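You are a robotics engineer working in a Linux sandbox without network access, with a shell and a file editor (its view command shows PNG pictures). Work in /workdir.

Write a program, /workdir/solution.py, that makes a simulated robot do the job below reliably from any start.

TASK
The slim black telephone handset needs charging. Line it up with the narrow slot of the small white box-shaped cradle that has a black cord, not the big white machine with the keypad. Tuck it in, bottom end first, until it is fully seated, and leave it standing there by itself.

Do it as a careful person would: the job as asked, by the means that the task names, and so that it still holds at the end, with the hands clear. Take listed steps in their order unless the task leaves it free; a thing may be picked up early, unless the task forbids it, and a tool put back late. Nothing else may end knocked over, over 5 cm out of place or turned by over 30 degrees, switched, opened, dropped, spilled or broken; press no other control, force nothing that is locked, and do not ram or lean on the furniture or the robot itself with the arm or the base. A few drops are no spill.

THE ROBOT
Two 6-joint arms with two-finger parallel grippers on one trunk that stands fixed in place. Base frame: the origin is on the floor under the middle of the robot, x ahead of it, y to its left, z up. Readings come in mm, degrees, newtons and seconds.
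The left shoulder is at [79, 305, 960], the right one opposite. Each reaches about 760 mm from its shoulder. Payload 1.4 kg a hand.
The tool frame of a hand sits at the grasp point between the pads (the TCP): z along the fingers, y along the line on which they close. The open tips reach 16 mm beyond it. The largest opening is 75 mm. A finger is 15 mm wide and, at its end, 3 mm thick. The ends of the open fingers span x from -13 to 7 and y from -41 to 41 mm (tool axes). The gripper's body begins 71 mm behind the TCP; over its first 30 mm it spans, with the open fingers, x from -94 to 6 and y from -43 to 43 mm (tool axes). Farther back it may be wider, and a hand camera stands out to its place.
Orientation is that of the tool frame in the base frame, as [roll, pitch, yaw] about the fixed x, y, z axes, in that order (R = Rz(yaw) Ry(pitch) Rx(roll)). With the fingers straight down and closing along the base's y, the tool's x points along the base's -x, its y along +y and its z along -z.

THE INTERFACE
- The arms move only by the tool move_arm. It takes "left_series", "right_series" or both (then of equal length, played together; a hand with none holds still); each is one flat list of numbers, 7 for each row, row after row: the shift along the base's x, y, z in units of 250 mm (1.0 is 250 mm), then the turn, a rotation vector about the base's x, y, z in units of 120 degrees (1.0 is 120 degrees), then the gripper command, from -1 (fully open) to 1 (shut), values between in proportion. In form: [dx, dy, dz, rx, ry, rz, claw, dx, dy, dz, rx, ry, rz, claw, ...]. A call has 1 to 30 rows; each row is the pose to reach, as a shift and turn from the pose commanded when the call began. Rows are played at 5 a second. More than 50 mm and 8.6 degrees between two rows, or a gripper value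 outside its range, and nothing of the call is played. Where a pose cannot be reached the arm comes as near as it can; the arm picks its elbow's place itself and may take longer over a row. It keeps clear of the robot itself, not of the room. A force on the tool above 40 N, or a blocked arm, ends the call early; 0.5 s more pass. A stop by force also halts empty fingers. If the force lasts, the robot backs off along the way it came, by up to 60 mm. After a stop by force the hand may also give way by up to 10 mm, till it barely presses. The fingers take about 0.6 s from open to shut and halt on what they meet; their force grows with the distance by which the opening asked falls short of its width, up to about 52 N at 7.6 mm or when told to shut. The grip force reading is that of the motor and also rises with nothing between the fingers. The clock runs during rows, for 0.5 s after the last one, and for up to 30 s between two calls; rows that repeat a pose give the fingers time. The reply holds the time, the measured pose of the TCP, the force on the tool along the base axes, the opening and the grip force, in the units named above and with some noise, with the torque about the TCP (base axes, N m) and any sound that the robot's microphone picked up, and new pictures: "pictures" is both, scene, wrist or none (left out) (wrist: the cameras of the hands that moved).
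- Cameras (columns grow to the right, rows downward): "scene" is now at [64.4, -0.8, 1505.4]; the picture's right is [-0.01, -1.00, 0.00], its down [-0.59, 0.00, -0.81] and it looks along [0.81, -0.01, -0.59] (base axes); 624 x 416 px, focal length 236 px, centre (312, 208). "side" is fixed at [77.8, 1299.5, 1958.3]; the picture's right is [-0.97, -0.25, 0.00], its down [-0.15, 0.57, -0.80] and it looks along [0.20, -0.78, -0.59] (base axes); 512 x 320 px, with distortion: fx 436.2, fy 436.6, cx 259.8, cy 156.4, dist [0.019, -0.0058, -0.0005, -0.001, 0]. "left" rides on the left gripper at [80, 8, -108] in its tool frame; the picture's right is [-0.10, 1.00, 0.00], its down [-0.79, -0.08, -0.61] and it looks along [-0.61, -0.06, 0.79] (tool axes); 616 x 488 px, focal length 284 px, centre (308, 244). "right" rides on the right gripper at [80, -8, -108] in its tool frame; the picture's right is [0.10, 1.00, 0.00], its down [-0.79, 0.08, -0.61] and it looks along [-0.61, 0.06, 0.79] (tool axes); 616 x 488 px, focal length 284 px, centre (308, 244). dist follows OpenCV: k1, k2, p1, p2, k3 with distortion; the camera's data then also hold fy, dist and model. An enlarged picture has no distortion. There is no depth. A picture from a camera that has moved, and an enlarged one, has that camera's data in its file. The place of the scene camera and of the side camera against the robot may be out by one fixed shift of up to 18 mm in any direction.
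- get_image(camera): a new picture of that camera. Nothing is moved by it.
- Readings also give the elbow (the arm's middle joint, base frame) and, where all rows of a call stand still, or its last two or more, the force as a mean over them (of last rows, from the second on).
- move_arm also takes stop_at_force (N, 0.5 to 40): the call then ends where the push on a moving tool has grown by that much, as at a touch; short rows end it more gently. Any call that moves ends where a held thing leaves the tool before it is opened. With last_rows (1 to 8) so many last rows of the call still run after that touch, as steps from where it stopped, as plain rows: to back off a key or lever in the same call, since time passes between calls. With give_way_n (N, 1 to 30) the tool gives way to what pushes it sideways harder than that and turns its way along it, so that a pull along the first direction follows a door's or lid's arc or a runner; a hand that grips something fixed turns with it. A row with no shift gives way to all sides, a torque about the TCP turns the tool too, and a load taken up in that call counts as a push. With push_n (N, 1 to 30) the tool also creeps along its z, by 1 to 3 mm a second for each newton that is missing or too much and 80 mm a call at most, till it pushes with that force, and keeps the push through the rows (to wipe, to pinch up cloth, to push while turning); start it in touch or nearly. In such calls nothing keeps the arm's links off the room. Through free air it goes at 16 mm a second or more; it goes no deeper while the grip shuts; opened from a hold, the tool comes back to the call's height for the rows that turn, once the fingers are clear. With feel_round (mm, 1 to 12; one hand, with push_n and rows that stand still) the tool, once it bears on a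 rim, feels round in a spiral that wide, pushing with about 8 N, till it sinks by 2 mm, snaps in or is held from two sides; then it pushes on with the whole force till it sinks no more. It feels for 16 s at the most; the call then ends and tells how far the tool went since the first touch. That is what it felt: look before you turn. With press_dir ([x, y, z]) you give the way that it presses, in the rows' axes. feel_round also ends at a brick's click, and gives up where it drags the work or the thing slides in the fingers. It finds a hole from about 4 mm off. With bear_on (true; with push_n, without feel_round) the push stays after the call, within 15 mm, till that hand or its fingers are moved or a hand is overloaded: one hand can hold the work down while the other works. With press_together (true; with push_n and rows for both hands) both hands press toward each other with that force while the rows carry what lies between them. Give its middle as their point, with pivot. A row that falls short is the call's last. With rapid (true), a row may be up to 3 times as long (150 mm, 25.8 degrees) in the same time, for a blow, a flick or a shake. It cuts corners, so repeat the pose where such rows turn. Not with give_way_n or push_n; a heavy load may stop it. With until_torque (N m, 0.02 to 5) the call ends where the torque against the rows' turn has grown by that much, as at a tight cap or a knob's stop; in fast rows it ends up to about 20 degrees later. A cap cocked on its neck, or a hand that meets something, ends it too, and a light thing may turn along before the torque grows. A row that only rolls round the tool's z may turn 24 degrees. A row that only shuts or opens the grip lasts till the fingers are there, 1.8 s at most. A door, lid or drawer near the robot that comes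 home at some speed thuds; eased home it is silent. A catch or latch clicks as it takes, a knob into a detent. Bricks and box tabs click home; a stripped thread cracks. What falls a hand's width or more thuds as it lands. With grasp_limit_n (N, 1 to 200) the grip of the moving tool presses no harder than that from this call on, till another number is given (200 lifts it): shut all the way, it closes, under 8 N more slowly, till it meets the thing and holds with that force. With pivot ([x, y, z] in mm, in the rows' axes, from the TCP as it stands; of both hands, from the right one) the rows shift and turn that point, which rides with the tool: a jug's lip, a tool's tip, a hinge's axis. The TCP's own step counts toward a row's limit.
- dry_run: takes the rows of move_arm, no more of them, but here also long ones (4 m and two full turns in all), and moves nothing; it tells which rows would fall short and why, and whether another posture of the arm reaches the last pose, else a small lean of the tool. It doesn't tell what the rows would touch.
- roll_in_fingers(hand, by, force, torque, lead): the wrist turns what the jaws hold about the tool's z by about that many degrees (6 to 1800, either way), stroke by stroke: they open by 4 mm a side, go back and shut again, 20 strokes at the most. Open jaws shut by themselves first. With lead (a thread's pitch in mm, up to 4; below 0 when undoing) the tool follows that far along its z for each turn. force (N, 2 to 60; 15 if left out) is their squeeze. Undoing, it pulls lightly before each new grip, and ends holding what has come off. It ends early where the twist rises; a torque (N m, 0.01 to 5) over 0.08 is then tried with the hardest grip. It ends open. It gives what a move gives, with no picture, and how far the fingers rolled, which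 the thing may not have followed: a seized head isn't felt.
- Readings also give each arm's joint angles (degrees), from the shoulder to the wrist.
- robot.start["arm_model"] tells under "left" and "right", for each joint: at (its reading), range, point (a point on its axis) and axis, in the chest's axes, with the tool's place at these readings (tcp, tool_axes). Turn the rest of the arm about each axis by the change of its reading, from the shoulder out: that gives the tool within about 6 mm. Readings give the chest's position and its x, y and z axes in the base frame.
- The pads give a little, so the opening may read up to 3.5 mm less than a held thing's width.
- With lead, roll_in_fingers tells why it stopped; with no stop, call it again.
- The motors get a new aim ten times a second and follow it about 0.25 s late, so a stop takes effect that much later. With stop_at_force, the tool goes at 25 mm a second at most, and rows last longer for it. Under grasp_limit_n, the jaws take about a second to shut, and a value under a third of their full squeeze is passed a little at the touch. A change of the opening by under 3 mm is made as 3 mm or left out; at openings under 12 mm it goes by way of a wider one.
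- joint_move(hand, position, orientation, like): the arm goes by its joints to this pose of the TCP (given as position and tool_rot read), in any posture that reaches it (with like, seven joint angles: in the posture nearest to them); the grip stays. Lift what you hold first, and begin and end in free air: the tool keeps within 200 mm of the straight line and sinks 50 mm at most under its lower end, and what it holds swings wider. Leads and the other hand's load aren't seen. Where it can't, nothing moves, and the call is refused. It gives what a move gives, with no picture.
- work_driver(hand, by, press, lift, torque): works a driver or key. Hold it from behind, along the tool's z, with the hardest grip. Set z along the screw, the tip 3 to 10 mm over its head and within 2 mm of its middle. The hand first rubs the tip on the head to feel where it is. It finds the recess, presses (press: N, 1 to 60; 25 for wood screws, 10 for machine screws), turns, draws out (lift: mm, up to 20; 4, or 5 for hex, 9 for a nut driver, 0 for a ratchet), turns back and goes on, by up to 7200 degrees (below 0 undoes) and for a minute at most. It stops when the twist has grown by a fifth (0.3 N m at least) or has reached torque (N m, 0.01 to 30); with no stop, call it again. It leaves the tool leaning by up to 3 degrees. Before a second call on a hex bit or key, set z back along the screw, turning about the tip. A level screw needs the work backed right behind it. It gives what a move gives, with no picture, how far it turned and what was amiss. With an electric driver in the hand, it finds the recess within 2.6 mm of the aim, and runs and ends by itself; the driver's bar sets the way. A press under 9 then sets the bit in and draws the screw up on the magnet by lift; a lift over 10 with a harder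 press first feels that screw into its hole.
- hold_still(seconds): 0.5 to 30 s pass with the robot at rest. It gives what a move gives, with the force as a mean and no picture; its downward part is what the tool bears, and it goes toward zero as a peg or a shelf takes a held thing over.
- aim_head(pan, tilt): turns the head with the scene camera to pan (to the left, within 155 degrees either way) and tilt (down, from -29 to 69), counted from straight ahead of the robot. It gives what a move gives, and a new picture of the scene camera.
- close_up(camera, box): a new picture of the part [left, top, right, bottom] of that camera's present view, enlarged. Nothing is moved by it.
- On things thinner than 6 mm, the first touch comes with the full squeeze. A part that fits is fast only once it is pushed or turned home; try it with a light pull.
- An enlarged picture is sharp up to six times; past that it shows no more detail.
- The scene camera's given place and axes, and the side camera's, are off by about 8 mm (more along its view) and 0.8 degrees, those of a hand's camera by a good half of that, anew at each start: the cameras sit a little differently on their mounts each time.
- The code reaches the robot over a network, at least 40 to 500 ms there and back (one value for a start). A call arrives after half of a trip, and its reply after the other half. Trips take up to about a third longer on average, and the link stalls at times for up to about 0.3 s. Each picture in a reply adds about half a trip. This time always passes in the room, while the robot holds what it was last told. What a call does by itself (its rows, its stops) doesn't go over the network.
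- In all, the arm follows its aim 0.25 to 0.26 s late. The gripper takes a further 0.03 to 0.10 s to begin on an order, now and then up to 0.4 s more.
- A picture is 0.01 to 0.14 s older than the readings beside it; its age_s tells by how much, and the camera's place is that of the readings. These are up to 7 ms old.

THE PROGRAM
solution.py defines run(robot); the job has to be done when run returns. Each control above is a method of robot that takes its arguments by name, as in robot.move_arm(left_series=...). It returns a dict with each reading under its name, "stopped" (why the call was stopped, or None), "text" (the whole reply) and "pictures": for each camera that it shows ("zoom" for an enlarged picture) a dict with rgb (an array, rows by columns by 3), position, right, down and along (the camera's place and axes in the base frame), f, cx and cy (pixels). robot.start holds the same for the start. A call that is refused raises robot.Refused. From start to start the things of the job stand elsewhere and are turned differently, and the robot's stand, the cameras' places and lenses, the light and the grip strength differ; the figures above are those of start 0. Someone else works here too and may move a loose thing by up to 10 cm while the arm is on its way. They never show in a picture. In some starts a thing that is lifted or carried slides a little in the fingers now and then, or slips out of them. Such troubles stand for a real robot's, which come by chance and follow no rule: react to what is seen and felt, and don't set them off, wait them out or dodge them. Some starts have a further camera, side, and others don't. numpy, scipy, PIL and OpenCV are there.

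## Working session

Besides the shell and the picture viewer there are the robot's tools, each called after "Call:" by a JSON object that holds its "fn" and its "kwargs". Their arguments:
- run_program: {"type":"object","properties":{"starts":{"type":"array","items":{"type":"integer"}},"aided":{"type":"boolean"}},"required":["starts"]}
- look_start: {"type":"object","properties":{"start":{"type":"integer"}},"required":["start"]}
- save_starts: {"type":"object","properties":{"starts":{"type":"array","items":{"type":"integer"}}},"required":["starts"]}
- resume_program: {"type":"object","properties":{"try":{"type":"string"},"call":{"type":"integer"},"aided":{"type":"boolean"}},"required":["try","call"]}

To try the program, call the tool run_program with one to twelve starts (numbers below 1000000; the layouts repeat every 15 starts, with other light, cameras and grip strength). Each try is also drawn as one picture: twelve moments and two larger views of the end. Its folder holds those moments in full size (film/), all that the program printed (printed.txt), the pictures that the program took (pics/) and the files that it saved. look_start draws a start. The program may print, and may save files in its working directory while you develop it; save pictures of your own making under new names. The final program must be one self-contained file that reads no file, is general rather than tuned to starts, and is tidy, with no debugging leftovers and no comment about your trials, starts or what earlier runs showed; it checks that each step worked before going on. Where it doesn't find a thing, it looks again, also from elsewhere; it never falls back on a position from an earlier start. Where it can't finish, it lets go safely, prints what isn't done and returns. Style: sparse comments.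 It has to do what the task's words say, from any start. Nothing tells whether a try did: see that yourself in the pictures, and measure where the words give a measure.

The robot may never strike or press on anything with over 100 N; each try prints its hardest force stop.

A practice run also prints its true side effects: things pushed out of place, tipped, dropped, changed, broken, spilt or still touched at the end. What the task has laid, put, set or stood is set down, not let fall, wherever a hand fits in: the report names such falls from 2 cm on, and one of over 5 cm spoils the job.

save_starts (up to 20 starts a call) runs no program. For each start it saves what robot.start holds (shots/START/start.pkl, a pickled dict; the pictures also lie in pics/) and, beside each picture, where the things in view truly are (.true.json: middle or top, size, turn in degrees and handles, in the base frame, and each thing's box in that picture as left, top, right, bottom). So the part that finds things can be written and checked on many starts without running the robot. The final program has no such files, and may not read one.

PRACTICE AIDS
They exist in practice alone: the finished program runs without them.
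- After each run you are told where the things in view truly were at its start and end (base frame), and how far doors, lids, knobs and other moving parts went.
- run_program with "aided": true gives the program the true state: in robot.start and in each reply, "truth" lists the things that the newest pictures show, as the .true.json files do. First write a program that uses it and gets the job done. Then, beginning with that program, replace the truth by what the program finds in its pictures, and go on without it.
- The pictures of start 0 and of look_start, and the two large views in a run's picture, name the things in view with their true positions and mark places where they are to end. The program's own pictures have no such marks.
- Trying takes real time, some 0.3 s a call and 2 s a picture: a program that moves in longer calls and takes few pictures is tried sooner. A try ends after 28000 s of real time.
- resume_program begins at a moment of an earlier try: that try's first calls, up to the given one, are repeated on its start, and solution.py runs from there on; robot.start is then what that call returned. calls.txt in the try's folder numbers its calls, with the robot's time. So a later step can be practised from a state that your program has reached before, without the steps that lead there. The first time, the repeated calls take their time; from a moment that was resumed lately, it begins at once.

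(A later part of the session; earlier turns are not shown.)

Call:
{"fn": "run_program", "kwargs": {"starts": [512,513,514,515,516,517,518,521,523,527,532,536]}}

```text
start 512: the program ran to its end; ended at 158 s after 72 calls; force stops 0; side effects: none; picture: runs/030_start512/film.png
truly, at the start (base frame, mm): telephone handset middle [621.0, 118.0, 1005.0], turned -22.0 degrees; phone cradle slot top [550.0, -60.0, 926.0], turned 90.0 degrees; amber tumbler middle [385.0, 330.0, 965.0], turned -2.0 degrees; trail mix pouch middle [480.0, 360.0, 1000.0], turned -35.0 degrees; tissue box middle [480.0, 550.0, 1005.0], turned -88.0 degrees; phone cradle middle [550.0, -60.0, 935.0], turned 0.0 degrees; phone cradle cord middle [655.0, -134.0, 839.0]; candy dish cover middle [390.0, 150.0, 945.0], turned -2.0 degrees; dog treat bag middle [630.0, -240.0, 615.0], turned -20.0 degrees; cork coaster middle [385.0, 830.0, 919.0], turned 9.0 degrees; recipe box lid middle [509.0, 790.0, 984.0], turned to -0.0 degrees (shut 0.0, open 105.0); glasses case lid middle [650.0, 320.0, 952.0], turned to -0.0 degrees (shut 0.0, open 105.0); recipe box middle [510.0, 790.0, 943.0], turned -90.0 degrees; glasses case middle [650.0, 320.0, 926.0], turned -80.0 degrees
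truly, at the end (base frame, mm): telephone handset middle [550.0, -63.0, 1017.0], turned 0.0 degrees; phone cradle slot top [550.0, -60.0, 926.0], turned 90.0 degrees; trail mix pouch middle [480.0, 360.0, 1000.0], turned -35.0 degrees; amber tumbler middle [385.0, 330.0, 965.0], turned -2.0 degrees; tissue box middle [480.0, 550.0, 1005.0], turned -88.0 degrees; candy dish cover middle [390.0, 150.0, 945.0], turned -2.0 degrees; glasses case lid middle [650.0, 320.0, 952.0], turned to -0.0 degrees (shut 0.0, open 105.0); glasses case middle [650.0, 320.0, 926.0], turned -80.0 degrees; stud finder middle [690.0, 520.0, 1000.0], turned -60.0 degrees
truly, parts that move: recipe box lid turns from 0 (shut) to 105 (open) degrees: -0 at the start, -0 to -0 on the way, -0 at the end; glasses case lid turns from 0 (shut) to 105 (open) degrees: -0 at the start, -0 to -0 on the way, -0 at the end; blind vane turns from -15 (shut) to 60 (open) degrees: 0 at the start, 0 to 0 on the way, 0 at the end; blind vane turns from -15 (shut) to 60 (open) degrees: 0 at the start, 0 to 0 on the way, 0 at the end; blind vane turns from -15 (shut) to 60 (open) degrees: 0 at the start, 0 to 0 on the way, 0 at the end; blind vane turns from -15 (shut) to 60 (open) degrees: 0 at the start, 0 to 0 on the way, 0 at the end
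The handset stands in its cradle.

start 513: the program ran to its end; ended at 140 s after 71 calls; force stops 0; side effects: none; picture: runs/030_start513/film.png
truly, at the start (base frame, mm): telephone handset middle [635.0, -12.0, 1005.0], turned -104.0 degrees; phone cradle slot top [550.0, -210.0, 926.0], turned 90.0 degrees; tissue box middle [480.0, 400.0, 1005.0], turned -88.0 degrees; phone cradle middle [550.0, -210.0, 935.0], turned 0.0 degrees; cork coaster middle [385.0, 680.0, 919.0], turned 9.0 degrees; phone cradle cord middle [655.0, -284.0, 839.0]; recipe box lid middle [509.0, 640.0, 984.0], turned to -0.0 degrees (shut 0.0, open 105.0); amber tumbler middle [385.0, 180.0, 965.0], turned -2.0 degrees; recipe box middle [510.0, 640.0, 943.0], turned -90.0 degrees; trail mix pouch middle [480.0, 210.0, 1000.0], turned -35.0 degrees; dog treat bag middle [630.0, -390.0, 615.0], turned -20.0 degrees; candy dish cover middle [390.0, 0.0, 945.0], turned -2.0 degrees; card index box lid middle [660.0, 600.0, 1062.0], turned to -0.0 degrees (shut 0.0, open 105.0)
truly, at the end (base frame, mm): telephone handset middle [554.0, -213.0, 1017.0], turned 180.0 degrees; phone cradle slot top [550.0, -210.0, 926.0], turned 90.0 degrees; tissue box middle [480.0, 400.0, 1005.0], turned -88.0 degrees; trail mix pouch middle [480.0, 210.0, 1000.0], turned -35.0 degrees; amber tumbler middle [385.0, 180.0, 965.0], turned -2.0 degrees; phone cradle middle [550.0, -210.0, 935.0], turned 0.0 degrees; recipe box lid middle [509.0, 640.0, 984.0], turned to -0.0 degrees (shut 0.0, open 105.0); stud finder middle [690.0, 370.0, 1000.0], turned -60.0 degrees; recipe box middle [510.0, 640.0, 943.0], turned -90.0 degrees; cork coaster middle [385.0, 680.0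, 919.0], turned 9.0 degrees; card index box lid middle [660.0, 600.0, 1062.0], turned to -0.0 degrees (shut 0.0, open 105.0)
truly, parts that move: recipe box lid turns from 0 (shut) to 105 (open) degrees: -0 at the start, -0 to -0 on the way, -0 at the end; card index box lid turns from 0 (shut) to 105 (open) degrees: -0 at the start, -0 to -0 on the way, -0 at the end; glasses case lid turns from 0 (shut) to 105 (open) degrees: -0 at the start, -0 to -0 on the way, -0 at the end
The handset stands in its cradle.

start 514: the program ran to its end; ended at 133 s after 70 calls; force stops 0; side effects: none; picture: runs/030_start514/film.png
truly, at the start (base frame, mm): telephone handset middle [558.0, -18.0, 1005.0], turned -141.0 degrees; phone cradle slot top [550.0, -160.0, 926.0], turned 90.0 degrees; phone cradle middle [550.0, -160.0, 935.0], turned 0.0 degrees; tissue box middle [480.0, 450.0, 1005.0], turned -88.0 degrees; phone cradle cord middle [655.0, -234.0, 839.0]; phone cradle plug middle [650.0, -212.0, 800.0], turned 0.0 degrees; amber tumbler middle [385.0, 230.0, 965.0], turned -2.0 degrees; trail mix pouch middle [480.0, 260.0, 1000.0], turned -35.0 degrees; cork coaster middle [385.0, 730.0, 919.0], turned 9.0 degrees; candy dish cover middle [390.0, 50.0, 945.0], turned -2.0 degrees; recipe box lid middle [509.0, 690.0, 984.0], turned to -0.0 degrees (shut 0.0, open 105.0); dog treat bag middle [630.0, -340.0, 615.0], turned -20.0 degrees; recipe box middle [510.0, 690.0, 943.0], turned -90.0 degrees
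truly, at the end (base frame, mm): telephone handset middle [554.0, -162.0, 1017.0], turned 179.0 degrees; phone cradle slot top [550.0, -160.0, 926.0], turned 90.0 degrees; trail mix pouch middle [480.0, 260.0, 1000.0], turned -35.0 degrees; tissue box middle [480.0, 450.0, 1005.0], turned -88.0 degrees; amber tumbler middle [385.0, 230.0, 965.0], turned -2.0 degrees; phone cradle middle [550.0, -160.0, 935.0], turned 0.0 degrees; stud finder middle [690.0, 420.0, 1000.0], turned -60.0 degrees; recipe box lid middle [509.0, 690.0, 984.0], turned to -0.0 degrees (shut 0.0, open 105.0); candy dish cover middle [390.0, 50.0, 945.0], turned -2.0 degrees; glasses case lid middle [650.0, 220.0, 952.0], turned to -0.0 degrees (shut 0.0, open 105.0); recipe box middle [510.0, 690.0, 943.0], turned -90.0 degrees; card index box lid middle [660.0, 650.0, 1062.0], turned to -0.0 degrees (shut 0.0, open 105.0); glasses case middle [650.0, 220.0, 926.0], turned -80.0 degrees
truly, parts that move: recipe box lid turns from 0 (shut) to 105 (open) degrees: -0 at the start, -0 to -0 on the way, -0 at the end; card index box lid turns from 0 (shut) to 105 (open) degrees: -0 at the start, -0 to -0 on the way, -0 at the end; glasses case lid turns from 0 (shut) to 105 (open) degrees: -0 at the start, -0 to -0 on the way, -0 at the end
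The handset stands in its cradle.

start 515: the program ran to its end; ended at 156 s after 79 calls; force stops 0; side effects: none; picture: runs/030_start515/film.png
truly, at the start (base frame, mm): telephone handset middle [698.0, -158.0, 1005.0], turned 179.0 degrees; phone cradle slot top [600.0, -210.0, 926.0], turned 90.0 degrees; amber tumbler middle [435.0, 180.0, 965.0], turned -2.0 degrees; tissue box middle [530.0, 400.0, 1005.0], turned -88.0 degrees; trail mix pouch middle [530.0, 210.0, 1000.0], turned -35.0 degrees; phone cradle middle [600.0, -210.0, 935.0], turned 0.0 degrees; candy dish cover middle [440.0, 0.0, 945.0], turned -2.0 degrees; phone cradle cord middle [705.0, -284.0, 839.0]; phone cradle plug middle [700.0, -262.0, 800.0], turned 0.0 degrees; end cupboard left door middle [409.0, 340.0, 493.0], turned to 0.0 degrees (shut 0.0, open 100.0); glasses case middle [700.0, 170.0, 926.0], turned -80.0 degrees; glasses case lid middle [700.0, 170.0, 952.0], turned to -0.0 degrees (shut 0.0, open 105.0); recipe box middle [560.0, 640.0, 943.0], turned -90.0 degrees; recipe box lid middle [559.0, 640.0, 984.0], turned to -0.0 degrees (shut 0.0, open 105.0)
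truly, at the end (base frame, mm): telephone handset middle [604.0, -209.0, 1017.0], turned 179.0 degrees; phone cradle slot top [600.0, -210.0, 926.0], turned 90.0 degrees; tissue box middle [530.0, 400.0, 1005.0], turned -88.0 degrees; trail mix pouch middle [530.0, 210.0, 1000.0], turned -35.0 degrees; amber tumbler middle [435.0, 180.0, 965.0], turned -2.0 degrees; phone cradle middle [600.0, -210.0, 935.0], turned 0.0 degrees; recipe box lid middle [559.0, 640.0, 984.0], turned to -0.0 degrees (shut 0.0, open 105.0); cork coaster middle [435.0, 680.0, 919.0], turned 9.0 degrees; recipe box middle [560.0, 640.0, 943.0], turned -90.0 degrees; stud finder middle [740.0, 370.0, 1000.0], turned -60.0 degrees
truly, parts that move: end cupboard left door turns from 0 (shut) to 100 (open) degrees: 0 at the start, 0 to 0 on the way, 0 at the end; glasses case lid turns from 0 (shut) to 105 (open) degrees: -0 at the start, -0 to -0 on the way, -0 at the end; recipe box lid turns from 0 (shut) to 105 (open) degrees: -0 at the start, -0 to -0 on the way, -0 at the end
The handset stands in its cradle.

start 516: the program ran to its end; ended at 140 s after 70 calls; force stops 0; side effects: none; picture: runs/030_start516/film.png
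truly, at the start (base frame, mm): telephone handset middle [547.0, -15.0, 1005.0], turned 40.0 degrees; phone cradle slot top [550.0, -160.0, 926.0], turned 90.0 degrees; phone cradle middle [550.0, -160.0, 935.0], turned 0.0 degrees; tissue box middle [480.0, 450.0, 1005.0], turned -88.0 degrees; phone cradle cord middle [655.0, -234.0, 839.0]; phone cradle plug middle [650.0, -212.0, 800.0], turned 0.0 degrees; amber tumbler middle [385.0, 230.0, 965.0], turned -2.0 degrees; trail mix pouch middle [480.0, 260.0, 1000.0], turned -35.0 degrees; cork coaster middle [385.0, 730.0, 919.0], turned 9.0 degrees; candy dish cover middle [390.0, 50.0, 945.0], turned -2.0 degrees; recipe box lid middle [509.0, 690.0, 984.0], turned to -0.0 degrees (shut 0.0, open 105.0); dog treat bag middle [630.0, -340.0, 615.0], turned -20.0 degrees; recipe box middle [510.0, 690.0, 943.0], turned -90.0 degrees
truly, at the end (base frame, mm): telephone handset middle [554.0, -162.0, 1017.0], turned 0.0 degrees; phone cradle slot top [550.0, -160.0, 926.0], turned 90.0 degrees; trail mix pouch middle [480.0, 260.0, 1000.0], turned -35.0 degrees; tissue box middle [480.0, 450.0, 1005.0], turned -88.0 degrees; amber tumbler middle [385.0, 230.0, 965.0], turned -2.0 degrees; phone cradle middle [550.0, -160.0, 935.0], turned 0.0 degrees; stud finder middle [690.0, 420.0, 1000.0], turned -60.0 degrees; recipe box lid middle [509.0, 690.0, 984.0], turned to -0.0 degrees (shut 0.0, open 105.0); candy dish cover middle [390.0, 50.0, 945.0], turned -2.0 degrees; glasses case lid middle [650.0, 220.0, 952.0], turned to -0.0 degrees (shut 0.0, open 105.0); recipe box middle [510.0, 690.0, 943.0], turned -90.0 degrees; card index box lid middle [660.0, 650.0, 1062.0], turned to -0.0 degrees (shut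 0.0, open 105.0); glasses case middle [650.0, 220.0, 926.0], turned -80.0 degrees
truly, parts that move: recipe box lid turns from 0 (shut) to 105 (open) degrees: -0 at the start, -0 to -0 on the way, -0 at the end; card index box lid turns from 0 (shut) to 105 (open) degrees: -0 at the start, -0 to -0 on the way, -0 at the end; glasses case lid turns from 0 (shut) to 105 (open) degrees: -0 at the start, -0 to -0 on the way, -0 at the end; blind vane turns from -15 (shut) to 60 (open) degrees: 0 at the start, 0 to 0 on the way, 0 at the end
The handset stands in its cradle.

start 517: the program ran to its end; ended at 157 s after 72 calls; force stops 0; side effects: none; picture: runs/030_start517/film.png
truly, at the start (base frame, mm): telephone handset middle [534.0, 158.0, 1005.0], turned 81.0 degrees; phone cradle slot top [550.0, -110.0, 926.0], turned 90.0 degrees; amber tumbler middle [385.0, 280.0, 965.0], turned -2.0 degrees; phone cradle middle [550.0, -110.0, 935.0], turned 0.0 degrees; tissue box middle [480.0, 500.0, 1005.0], turned -88.0 degrees; trail mix pouch middle [480.0, 310.0, 1000.0], turned -35.0 degrees; phone cradle cord middle [655.0, -184.0, 839.0]; phone cradle plug middle [650.0, -162.0, 800.0], turned 0.0 degrees; dog treat bag middle [630.0, -290.0, 615.0], turned -20.0 degrees; cork coaster middle [385.0, 780.0, 919.0], turned 9.0 degrees; recipe box lid middle [509.0, 740.0, 984.0], turned to -0.0 degrees (shut 0.0, open 105.0); recipe box middle [510.0, 740.0, 943.0], turned -90.0 degrees; candy dish cover middle [390.0, 100.0, 945.0], turned -2.0 degrees
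truly, at the end (base frame, mm): telephone handset middle [553.0, -110.0, 1017.0], turned 2.0 degrees; phone cradle slot top [550.0, -110.0, 926.0], turned 90.0 degrees; trail mix pouch middle [480.0, 310.0, 1000.0], turned -35.0 degrees; amber tumbler middle [385.0, 280.0, 965.0], turned -2.0 degrees; tissue box middle [480.0, 500.0, 1005.0], turned -88.0 degrees; candy dish cover middle [390.0, 100.0, 945.0], turned -2.0 degrees; glasses case lid middle [650.0, 270.0, 952.0], turned to -0.0 degrees (shut 0.0, open 105.0); stud finder middle [690.0, 470.0, 1000.0], turned -60.0 degrees; glasses case middle [650.0, 270.0, 926.0], turned -80.0 degrees; phone cradle middle [550.0, -110.0, 935.0], turned 0.0 degrees
truly, parts that move: recipe box lid turns from 0 (shut) to 105 (open) degrees: -0 at the start, -0 to -0 on the way, -0 at the end; card index box lid turns from 0 (shut) to 105 (open) degrees: -0 at the start, -0 to -0 on the way, -0 at the end; glasses case lid turns from 0 (shut) to 105 (open) degrees: -0 at the start, -0 to -0 on the way, -0 at the end
The handset stands in its cradle.

start 518: the program ran to its end; ended at 133 s after 70 calls; force stops 0; side effects: none; picture: runs/030_start518/film.png
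truly, at the start (base frame, mm): telephone handset middle [616.0, 120.0, 1005.0], turned -13.0 degrees; phone cradle slot top [550.0, -60.0, 926.0], turned 90.0 degrees; amber tumbler middle [385.0, 330.0, 965.0], turned -2.0 degrees; tissue box middle [480.0, 550.0, 1005.0], turned -88.0 degrees; trail mix pouch middle [480.0, 360.0, 1000.0], turned -35.0 degrees; phone cradle middle [550.0, -60.0, 935.0], turned 0.0 degrees; phone cradle cord middle [655.0, -134.0, 839.0]; phone cradle plug middle [650.0, -112.0, 800.0], turned 0.0 degrees; dog treat bag middle [630.0, -240.0, 615.0], turned -20.0 degrees; candy dish cover middle [390.0, 150.0, 945.0], turned -2.0 degrees; cork coaster middle [385.0, 830.0, 919.0], turned 9.0 degrees; recipe box lid middle [509.0, 790.0, 984.0], turned to -0.0 degrees (shut 0.0, open 105.0); recipe box middle [510.0, 790.0, 943.0], turned -90.0 degrees; glasses case lid middle [650.0, 320.0, 952.0], turned to -0.0 degrees (shut 0.0, open 105.0)
truly, at the end (base frame, mm): telephone handset middle [551.0, -58.0, 1017.0], turned 0.0 degrees; phone cradle slot top [550.0, -60.0, 926.0], turned 90.0 degrees; trail mix pouch middle [480.0, 360.0, 1000.0], turned -35.0 degrees; amber tumbler middle [385.0, 330.0, 965.0], turned -2.0 degrees; tissue box middle [480.0, 550.0, 1005.0], turned -88.0 degrees; candy dish cover middle [390.0, 150.0, 945.0], turned -2.0 degrees; glasses case lid middle [650.0, 320.0, 952.0], turned to -0.0 degrees (shut 0.0, open 105.0); glasses case middle [650.0, 320.0, 926.0], turned -80.0 degrees; stud finder middle [690.0, 520.0, 1000.0], turned -60.0 degrees
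truly, parts that move: recipe box lid turns from 0 (shut) to 105 (open) degrees: -0 at the start, -0 to -0 on the way, -0 at the end; glasses case lid turns from 0 (shut) to 105 (open) degrees: -0 at the start, -0 to -0 on the way, -0 at the end; blind vane turns from -15 (shut) to 60 (open) degrees: 0 at the start, 0 to 0 on the way, 0 at the end; blind vane turns from -15 (shut) to 60 (open) degrees: 0 at the start, 0 to 0 on the way, 0 at the end; blind vane turns from -15 (shut) to 60 (open) degrees: 0 at the start, 0 to 0 on the way, 0 at the end; blind vane turns from -15 (shut) to 60 (open) degrees: 0 at the start, 0 to 0 on the way, 0 at the end
The handset stands in its cradle.

start 521: the program ran to its end; ended at 241 s after 118 calls; force stops 0; side effects: none; picture: runs/030_start521/film.png
truly, at the start (base frame, mm): telephone handset middle [593.0, 154.0, 1005.0], turned 135.0 degrees; phone cradle slot top [550.0, -110.0, 926.0], turned 90.0 degrees; phone cradle middle [550.0, -110.0, 935.0], turned 0.0 degrees; amber tumbler middle [385.0, 280.0, 965.0], turned -2.0 degrees; tissue box middle [480.0, 500.0, 1005.0], turned -88.0 degrees; phone cradle cord middle [655.0, -184.0, 839.0]; trail mix pouch middle [480.0, 310.0, 1000.0], turned -35.0 degrees; phone cradle plug middle [650.0, -162.0, 800.0], turned 0.0 degrees; dog treat bag middle [630.0, -290.0, 615.0], turned -20.0 degrees; cork coaster middle [385.0, 780.0, 919.0], turned 9.0 degrees; recipe box lid middle [509.0, 740.0, 984.0], turned to -0.0 degrees (shut 0.0, open 105.0); recipe box middle [510.0, 740.0, 943.0], turned -90.0 degrees; candy dish cover middle [390.0, 100.0, 945.0], turned -2.0 degrees
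truly, at the end (base frame, mm): telephone handset middle [554.0, -110.0, 1017.0], turned 179.0 degrees; phone cradle slot top [550.0, -110.0, 926.0], turned 90.0 degrees; trail mix pouch middle [480.0, 310.0, 1000.0], turned -35.0 degrees; amber tumbler middle [385.0, 280.0, 965.0], turned -2.0 degrees; tissue box middle [480.0, 500.0, 1005.0], turned -88.0 degrees; candy dish cover middle [390.0, 100.0, 945.0], turned -2.0 degrees; stud finder middle [690.0, 470.0, 1000.0], turned -60.0 degrees; glasses case lid middle [650.0, 270.0, 952.0], turned to -0.0 degrees (shut 0.0, open 105.0); glasses case middle [650.0, 270.0, 926.0], turned -80.0 degrees; phone cradle middle [550.0, -110.0, 935.0], turned 0.0 degrees
truly, parts that move: recipe box lid turns from 0 (shut) to 105 (open) degrees: -0 at the start, -0 to -0 on the way, -0 at the end; card index box lid turns from 0 (shut) to 105 (open) degrees: -0 at the start, -0 to -0 on the way, -0 at the end; glasses case lid turns from 0 (shut) to 105 (open) degrees: -0 at the start, -0 to -0 on the way, -0 at the end; blind vane turns from -15 (shut) to 60 (open) degrees: 0 at the start, 0 to 0 on the way, 0 at the end
The handset stands in its cradle.

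start 523: the program ran to its end; ended at 142 s after 70 calls; force stops 0; side effects: none; picture: runs/030_start523/film.png
truly, at the start (base frame, mm): telephone handset middle [582.0, 76.0, 1005.0], turned -137.0 degrees; phone cradle slot top [550.0, -160.0, 926.0], turned 90.0 degrees; phone cradle middle [550.0, -160.0, 935.0], turned 0.0 degrees; tissue box middle [480.0, 450.0, 1005.0], turned -88.0 degrees; phone cradle cord middle [655.0, -234.0, 839.0]; phone cradle plug middle [650.0, -212.0, 800.0], turned 0.0 degrees; amber tumbler middle [385.0, 230.0, 965.0], turned -2.0 degrees; trail mix pouch middle [480.0, 260.0, 1000.0], turned -35.0 degrees; cork coaster middle [385.0, 730.0, 919.0], turned 9.0 degrees; recipe box lid middle [509.0, 690.0, 984.0], turned to -0.0 degrees (shut 0.0, open 105.0); candy dish cover middle [390.0, 50.0, 945.0], turned -2.0 degrees; dog treat bag middle [630.0, -340.0, 615.0], turned -20.0 degrees; recipe box middle [510.0, 690.0, 943.0], turned -90.0 degrees
truly, at the end (base frame, mm): telephone handset middle [554.0, -162.0, 1017.0], turned 178.0 degrees; phone cradle slot top [551.0, -160.0, 926.0], turned 90.0 degrees; trail mix pouch middle [480.0, 260.0, 1000.0], turned -35.0 degrees; tissue box middle [480.0, 450.0, 1005.0], turned -88.0 degrees; amber tumbler middle [385.0, 230.0, 965.0], turned -2.0 degrees; phone cradle middle [551.0, -160.0, 935.0], turned 0.0 degrees; stud finder middle [690.0, 420.0, 1000.0], turned -60.0 degrees; recipe box lid middle [509.0, 690.0, 984.0], turned to -0.0 degrees (shut 0.0, open 105.0); candy dish cover middle [390.0, 50.0, 945.0], turned -2.0 degrees; glasses case lid middle [650.0, 220.0, 952.0], turned to -0.0 degrees (shut 0.0, open 105.0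); card index box lid middle [660.0, 650.0, 1062.0], turned to -0.0 degrees (shut 0.0, open 105.0); recipe box middle [510.0, 690.0, 943.0], turned -90.0 degrees
truly, parts that move: recipe box lid turns from 0 (shut) to 105 (open) degrees: -0 at the start, -0 to -0 on the way, -0 at the end; card index box lid turns from 0 (shut) to 105 (open) degrees: -0 at the start, -0 to -0 on the way, -0 at the end; glasses case lid turns from 0 (shut) to 105 (open) degrees: -0 at the start, -0 to -0 on the way, -0 at the end
The handset stands in its cradle.

start 527: the program ran to its end; ended at 209 s after 109 calls; force stops 0; side effects: none; picture: runs/030_start527/film.png
truly, at the start (base frame, mm): telephone handset middle [621.0, 118.0, 1005.0], turned -22.0 degrees; phone cradle slot top [550.0, -60.0, 926.0], turned 90.0 degrees; amber tumbler middle [385.0, 330.0, 965.0], turned -2.0 degrees; trail mix pouch middle [480.0, 360.0, 1000.0], turned -35.0 degrees; tissue box middle [480.0, 550.0, 1005.0], turned -88.0 degrees; phone cradle middle [550.0, -60.0, 935.0], turned 0.0 degrees; phone cradle cord middle [655.0, -134.0, 839.0]; phone cradle plug middle [650.0, -112.0, 800.0], turned 0.0 degrees; candy dish cover middle [390.0, 150.0, 945.0], turned -2.0 degrees; dog treat bag middle [630.0, -240.0, 615.0], turned -20.0 degrees; cork coaster middle [385.0, 830.0, 919.0], turned 9.0 degrees; recipe box lid middle [509.0, 790.0, 984.0], turned to -0.0 degrees (shut 0.0, open 105.0); glasses case lid middle [650.0, 320.0, 952.0], turned to -0.0 degrees (shut 0.0, open 105.0); recipe box middle [510.0, 790.0, 943.0], turned -90.0 degrees; glasses case middle [650.0, 320.0, 926.0], turned -80.0 degrees
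truly, at the end (base frame, mm): telephone handset middle [552.0, -63.0, 1017.0], turned 0.0 degrees; phone cradle slot top [550.0, -60.0, 926.0], turned 90.0 degrees; trail mix pouch middle [480.0, 360.0, 1000.0], turned -35.0 degrees; amber tumbler middle [385.0, 330.0, 965.0], turned -2.0 degrees; tissue box middle [480.0, 550.0, 1005.0], turned -88.0 degrees; candy dish cover middle [390.0, 150.0, 945.0], turned -2.0 degrees; glasses case lid middle [650.0, 320.0, 952.0], turned to -0.0 degrees (shut 0.0, open 105.0); glasses case middle [650.0, 320.0, 926.0], turned -80.0 degrees; stud finder middle [690.0, 520.0, 1000.0], turned -60.0 degrees
truly, parts that move: recipe box lid turns from 0 (shut) to 105 (open) degrees: -0 at the start, -0 to -0 on the way, -0 at the end; glasses case lid turns from 0 (shut) to 105 (open) degrees: -0 at the start, -0 to -0 on the way, -0 at the end; blind vane turns from -15 (shut) to 60 (open) degrees: 0 at the start, 0 to 0 on the way, 0 at the end; blind vane turns from -15 (shut) to 60 (open) degrees: 0 at the start, 0 to 0 on the way, 0 at the end; blind vane turns from -15 (shut) to 60 (open) degrees: 0 at the start, 0 to 0 on the way, 0 at the end; blind vane turns from -15 (shut) to 60 (open) degrees: 0 at the start, 0 to 0 on the way, 0 at the end
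Setback: the handset slid down in the fingers.
The handset stands in its cradle.

start 532: the program ran to its end; ended at 147 s after 74 calls; force stops 0; side effects: none; picture: runs/030_start532/film.png
truly, at the start (base frame, mm): telephone handset middle [534.0, 158.0, 1005.0], turned 81.0 degrees; phone cradle slot top [550.0, -110.0, 926.0], turned 90.0 degrees; phone cradle middle [550.0, -110.0, 935.0], turned 0.0 degrees; amber tumbler middle [385.0, 280.0, 965.0], turned -2.0 degrees; tissue box middle [480.0, 500.0, 1005.0], turned -88.0 degrees; phone cradle cord middle [655.0, -184.0, 839.0]; trail mix pouch middle [480.0, 310.0, 1000.0], turned -35.0 degrees; phone cradle plug middle [650.0, -162.0, 800.0], turned 0.0 degrees; dog treat bag middle [630.0, -290.0, 615.0], turned -20.0 degrees; cork coaster middle [385.0, 780.0, 919.0], turned 9.0 degrees; recipe box lid middle [509.0, 740.0, 984.0], turned to -0.0 degrees (shut 0.0, open 105.0); recipe box middle [510.0, 740.0, 943.0], turned -90.0 degrees; candy dish cover middle [390.0, 100.0, 945.0], turned -2.0 degrees
truly, at the end (base frame, mm): telephone handset middle [554.0, -111.0, 1017.0], turned 0.0 degrees; phone cradle slot top [550.0, -110.0, 926.0], turned 90.0 degrees; trail mix pouch middle [480.0, 310.0, 1000.0], turned -35.0 degrees; amber tumbler middle [385.0, 280.0, 965.0], turned -2.0 degrees; tissue box middle [480.0, 500.0, 1005.0], turned -88.0 degrees; candy dish cover middle [390.0, 100.0, 945.0], turned -2.0 degrees; glasses case lid middle [650.0, 270.0, 952.0], turned to -0.0 degrees (shut 0.0, open 105.0); stud finder middle [690.0, 470.0, 1000.0], turned -60.0 degrees; glasses case middle [650.0, 270.0, 926.0], turned -80.0 degrees; phone cradle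 middle [550.0, -110.0, 935.0], turned 0.0 degrees
truly, parts that move: recipe box lid turns from 0 (shut) to 105 (open) degrees: -0 at the start, -0 to -0 on the way, -0 at the end; card index box lid turns from 0 (shut) to 105 (open) degrees: -0 at the start, -0 to -0 on the way, -0 at the end; glasses case lid turns from 0 (shut) to 105 (open) degrees: -0 at the start, -0 to -0 on the way, -0 at the end; blind vane turns from -15 (shut) to 60 (open) degrees: 0 at the start, 0 to 0 on the way, 0 at the end
The handset stands in its cradle.

start 536: the program ran to its end; ended at 250 s after 129 calls; force stops 0; side effects: none; picture: runs/030_start536/film.png
truly, at the start (base frame, mm): telephone handset middle [593.0, 154.0, 1005.0], turned 135.0 degrees; phone cradle slot top [550.0, -110.0, 926.0], turned 90.0 degrees; phone cradle middle [550.0, -110.0, 935.0], turned 0.0 degrees; amber tumbler middle [385.0, 280.0, 965.0], turned -2.0 degrees; tissue box middle [480.0, 500.0, 1005.0], turned -88.0 degrees; phone cradle cord middle [655.0, -184.0, 839.0]; trail mix pouch middle [480.0, 310.0, 1000.0], turned -35.0 degrees; dog treat bag middle [630.0, -290.0, 615.0], turned -20.0 degrees; cork coaster middle [385.0, 780.0, 919.0], turned 9.0 degrees; recipe box lid middle [509.0, 740.0, 984.0], turned to -0.0 degrees (shut 0.0, open 105.0); recipe box middle [510.0, 740.0, 943.0], turned -90.0 degrees; candy dish cover middle [390.0, 100.0, 945.0], turned -2.0 degrees
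truly, at the end (base frame, mm): telephone handset middle [554.0, -108.0, 1017.0], turned 179.0 degrees; phone cradle slot top [550.0, -110.0, 926.0], turned 90.0 degrees; trail mix pouch middle [480.0, 310.0, 1000.0], turned -35.0 degrees; amber tumbler middle [385.0, 280.0, 965.0], turned -2.0 degrees; tissue box middle [480.0, 500.0, 1005.0], turned -88.0 degrees; candy dish cover middle [390.0, 100.0, 945.0], turned -2.0 degrees; stud finder middle [690.0, 470.0, 1000.0], turned -60.0 degrees; glasses case lid middle [650.0, 270.0, 952.0], turned to -0.0 degrees (shut 0.0, open 105.0); glasses case middle [650.0, 270.0, 926.0], turned -80.0 degrees; phone cradle middle [550.0, -110.0, 935.0], turned 0.0 degrees
truly, parts that move: recipe box lid turns from 0 (shut) to 105 (open) degrees: -0 at the start, -0 to -0 on the way, -0 at the end; card index box lid turns from 0 (shut) to 105 (open) degrees: -0 at the start, -0 to -0 on the way, -0 at the end; glasses case lid turns from 0 (shut) to 105 (open) degrees: -0 at the start, -0 to -0 on the way, -0 at the end; blind vane turns from -15 (shut) to 60 (open) degrees: 0 at the start, 0 to 0 on the way, 0 at the end
The handset stands in its cradle.
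```

```bash
cd /workdir && cmp solution.py old/final_v6.py && echo same && cmp solution.py runs/030_start536/solution.py && echo tested && grep -nE "note\(|pickle|open\(|truth|sleep|import " solution.py; cat runs/029_*/printed.txt runs/030_*/printed.txt | sort | uniq -c; python3 - <<'E'
import glob
from PIL import Image, ImageDraw
runs=sorted(glob.glob('runs/029_*')+glob.glob('runs/030_*'))
W=Image.new('RGB',(6*260,4*210))
for i,r in enumerate(runs):
    im=Image.open(r+'/film.png').convert('RGB').crop((950,600,1210,810)).rotate(180)
    ImageDraw.Draw(im).text((4,4),r[-3:],fill=(0,255,255)); W.paste(im,((i%6)*260,(i//6)*210))
W.save('/tmp/e.png')
E
```

```text
same
tested
2:import contextlib
3:import itertools
5:import cv2
6:import numpy as np
7:from numpy.linalg import inv, norm
8:from scipy import ndimage
9:from scipy.spatial.transform import Rotation
      2 Setback: the handset slid down in the fingers.
     24 The handset stands in its cradle.
```

View /tmp/e.png

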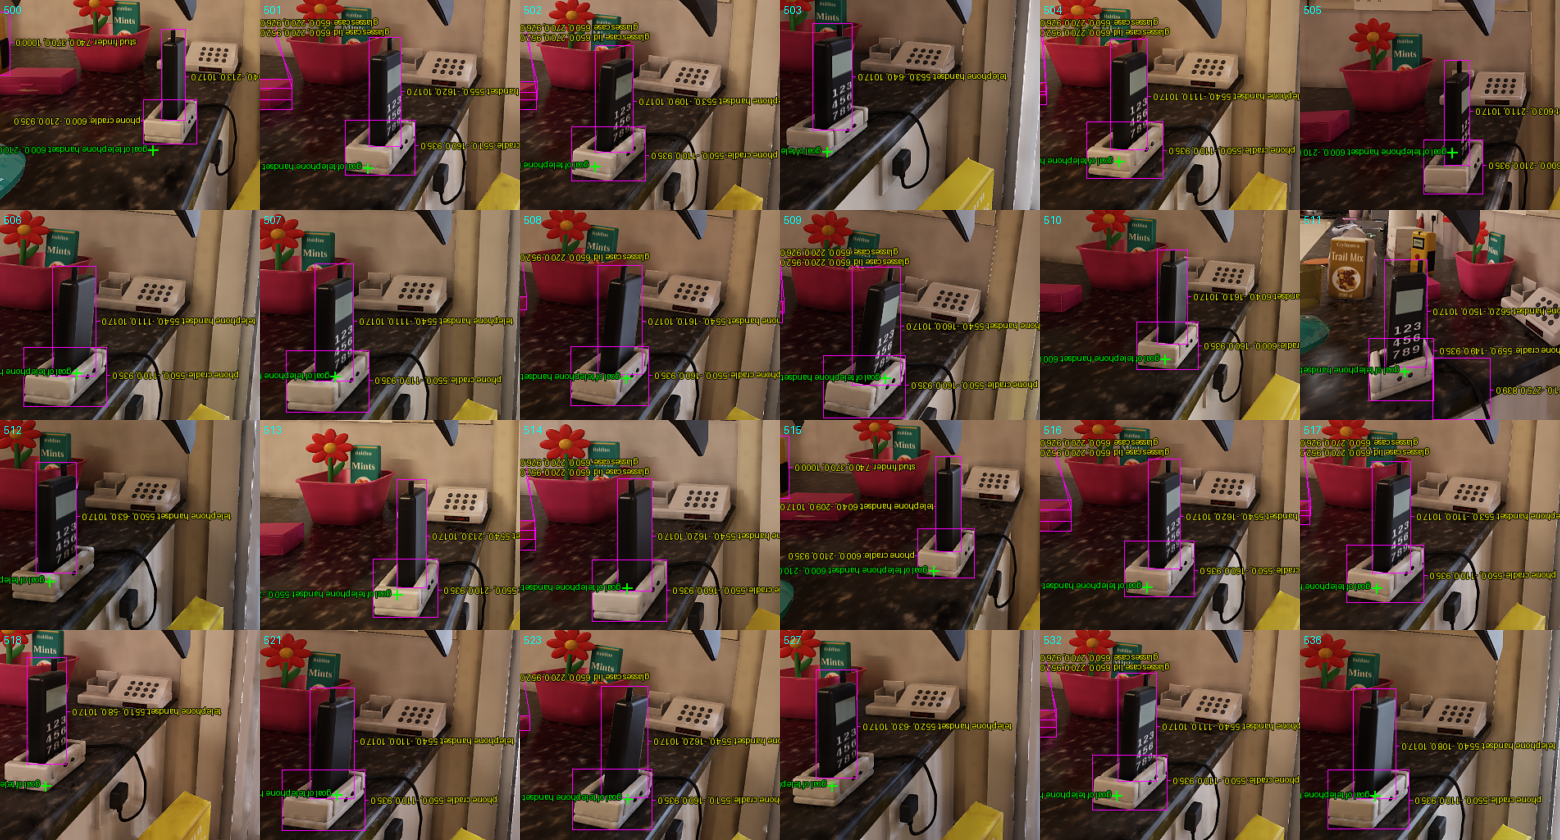

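View /workdir/runs/030_start536/film.png

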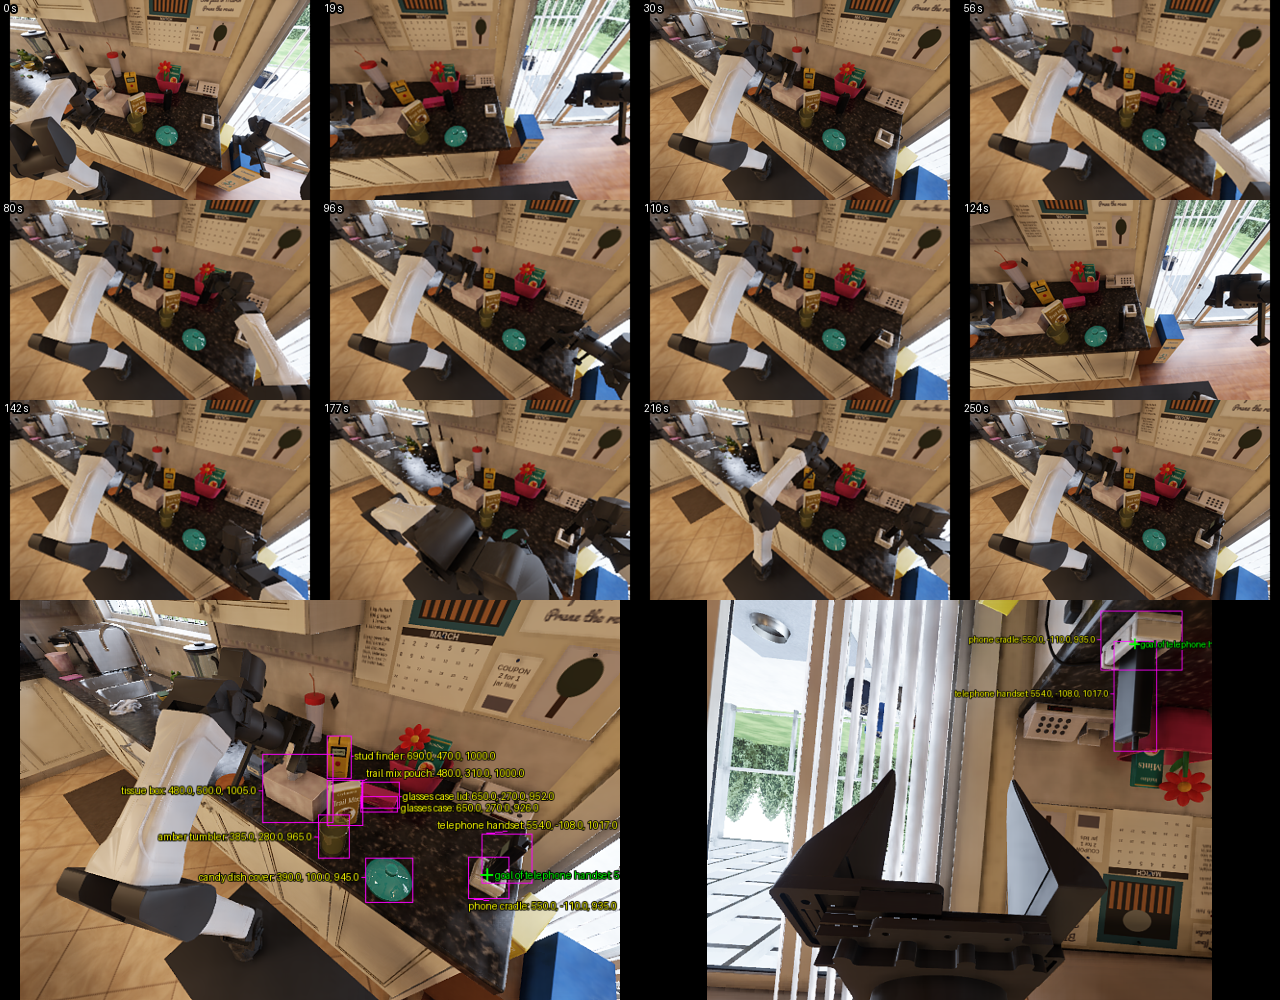

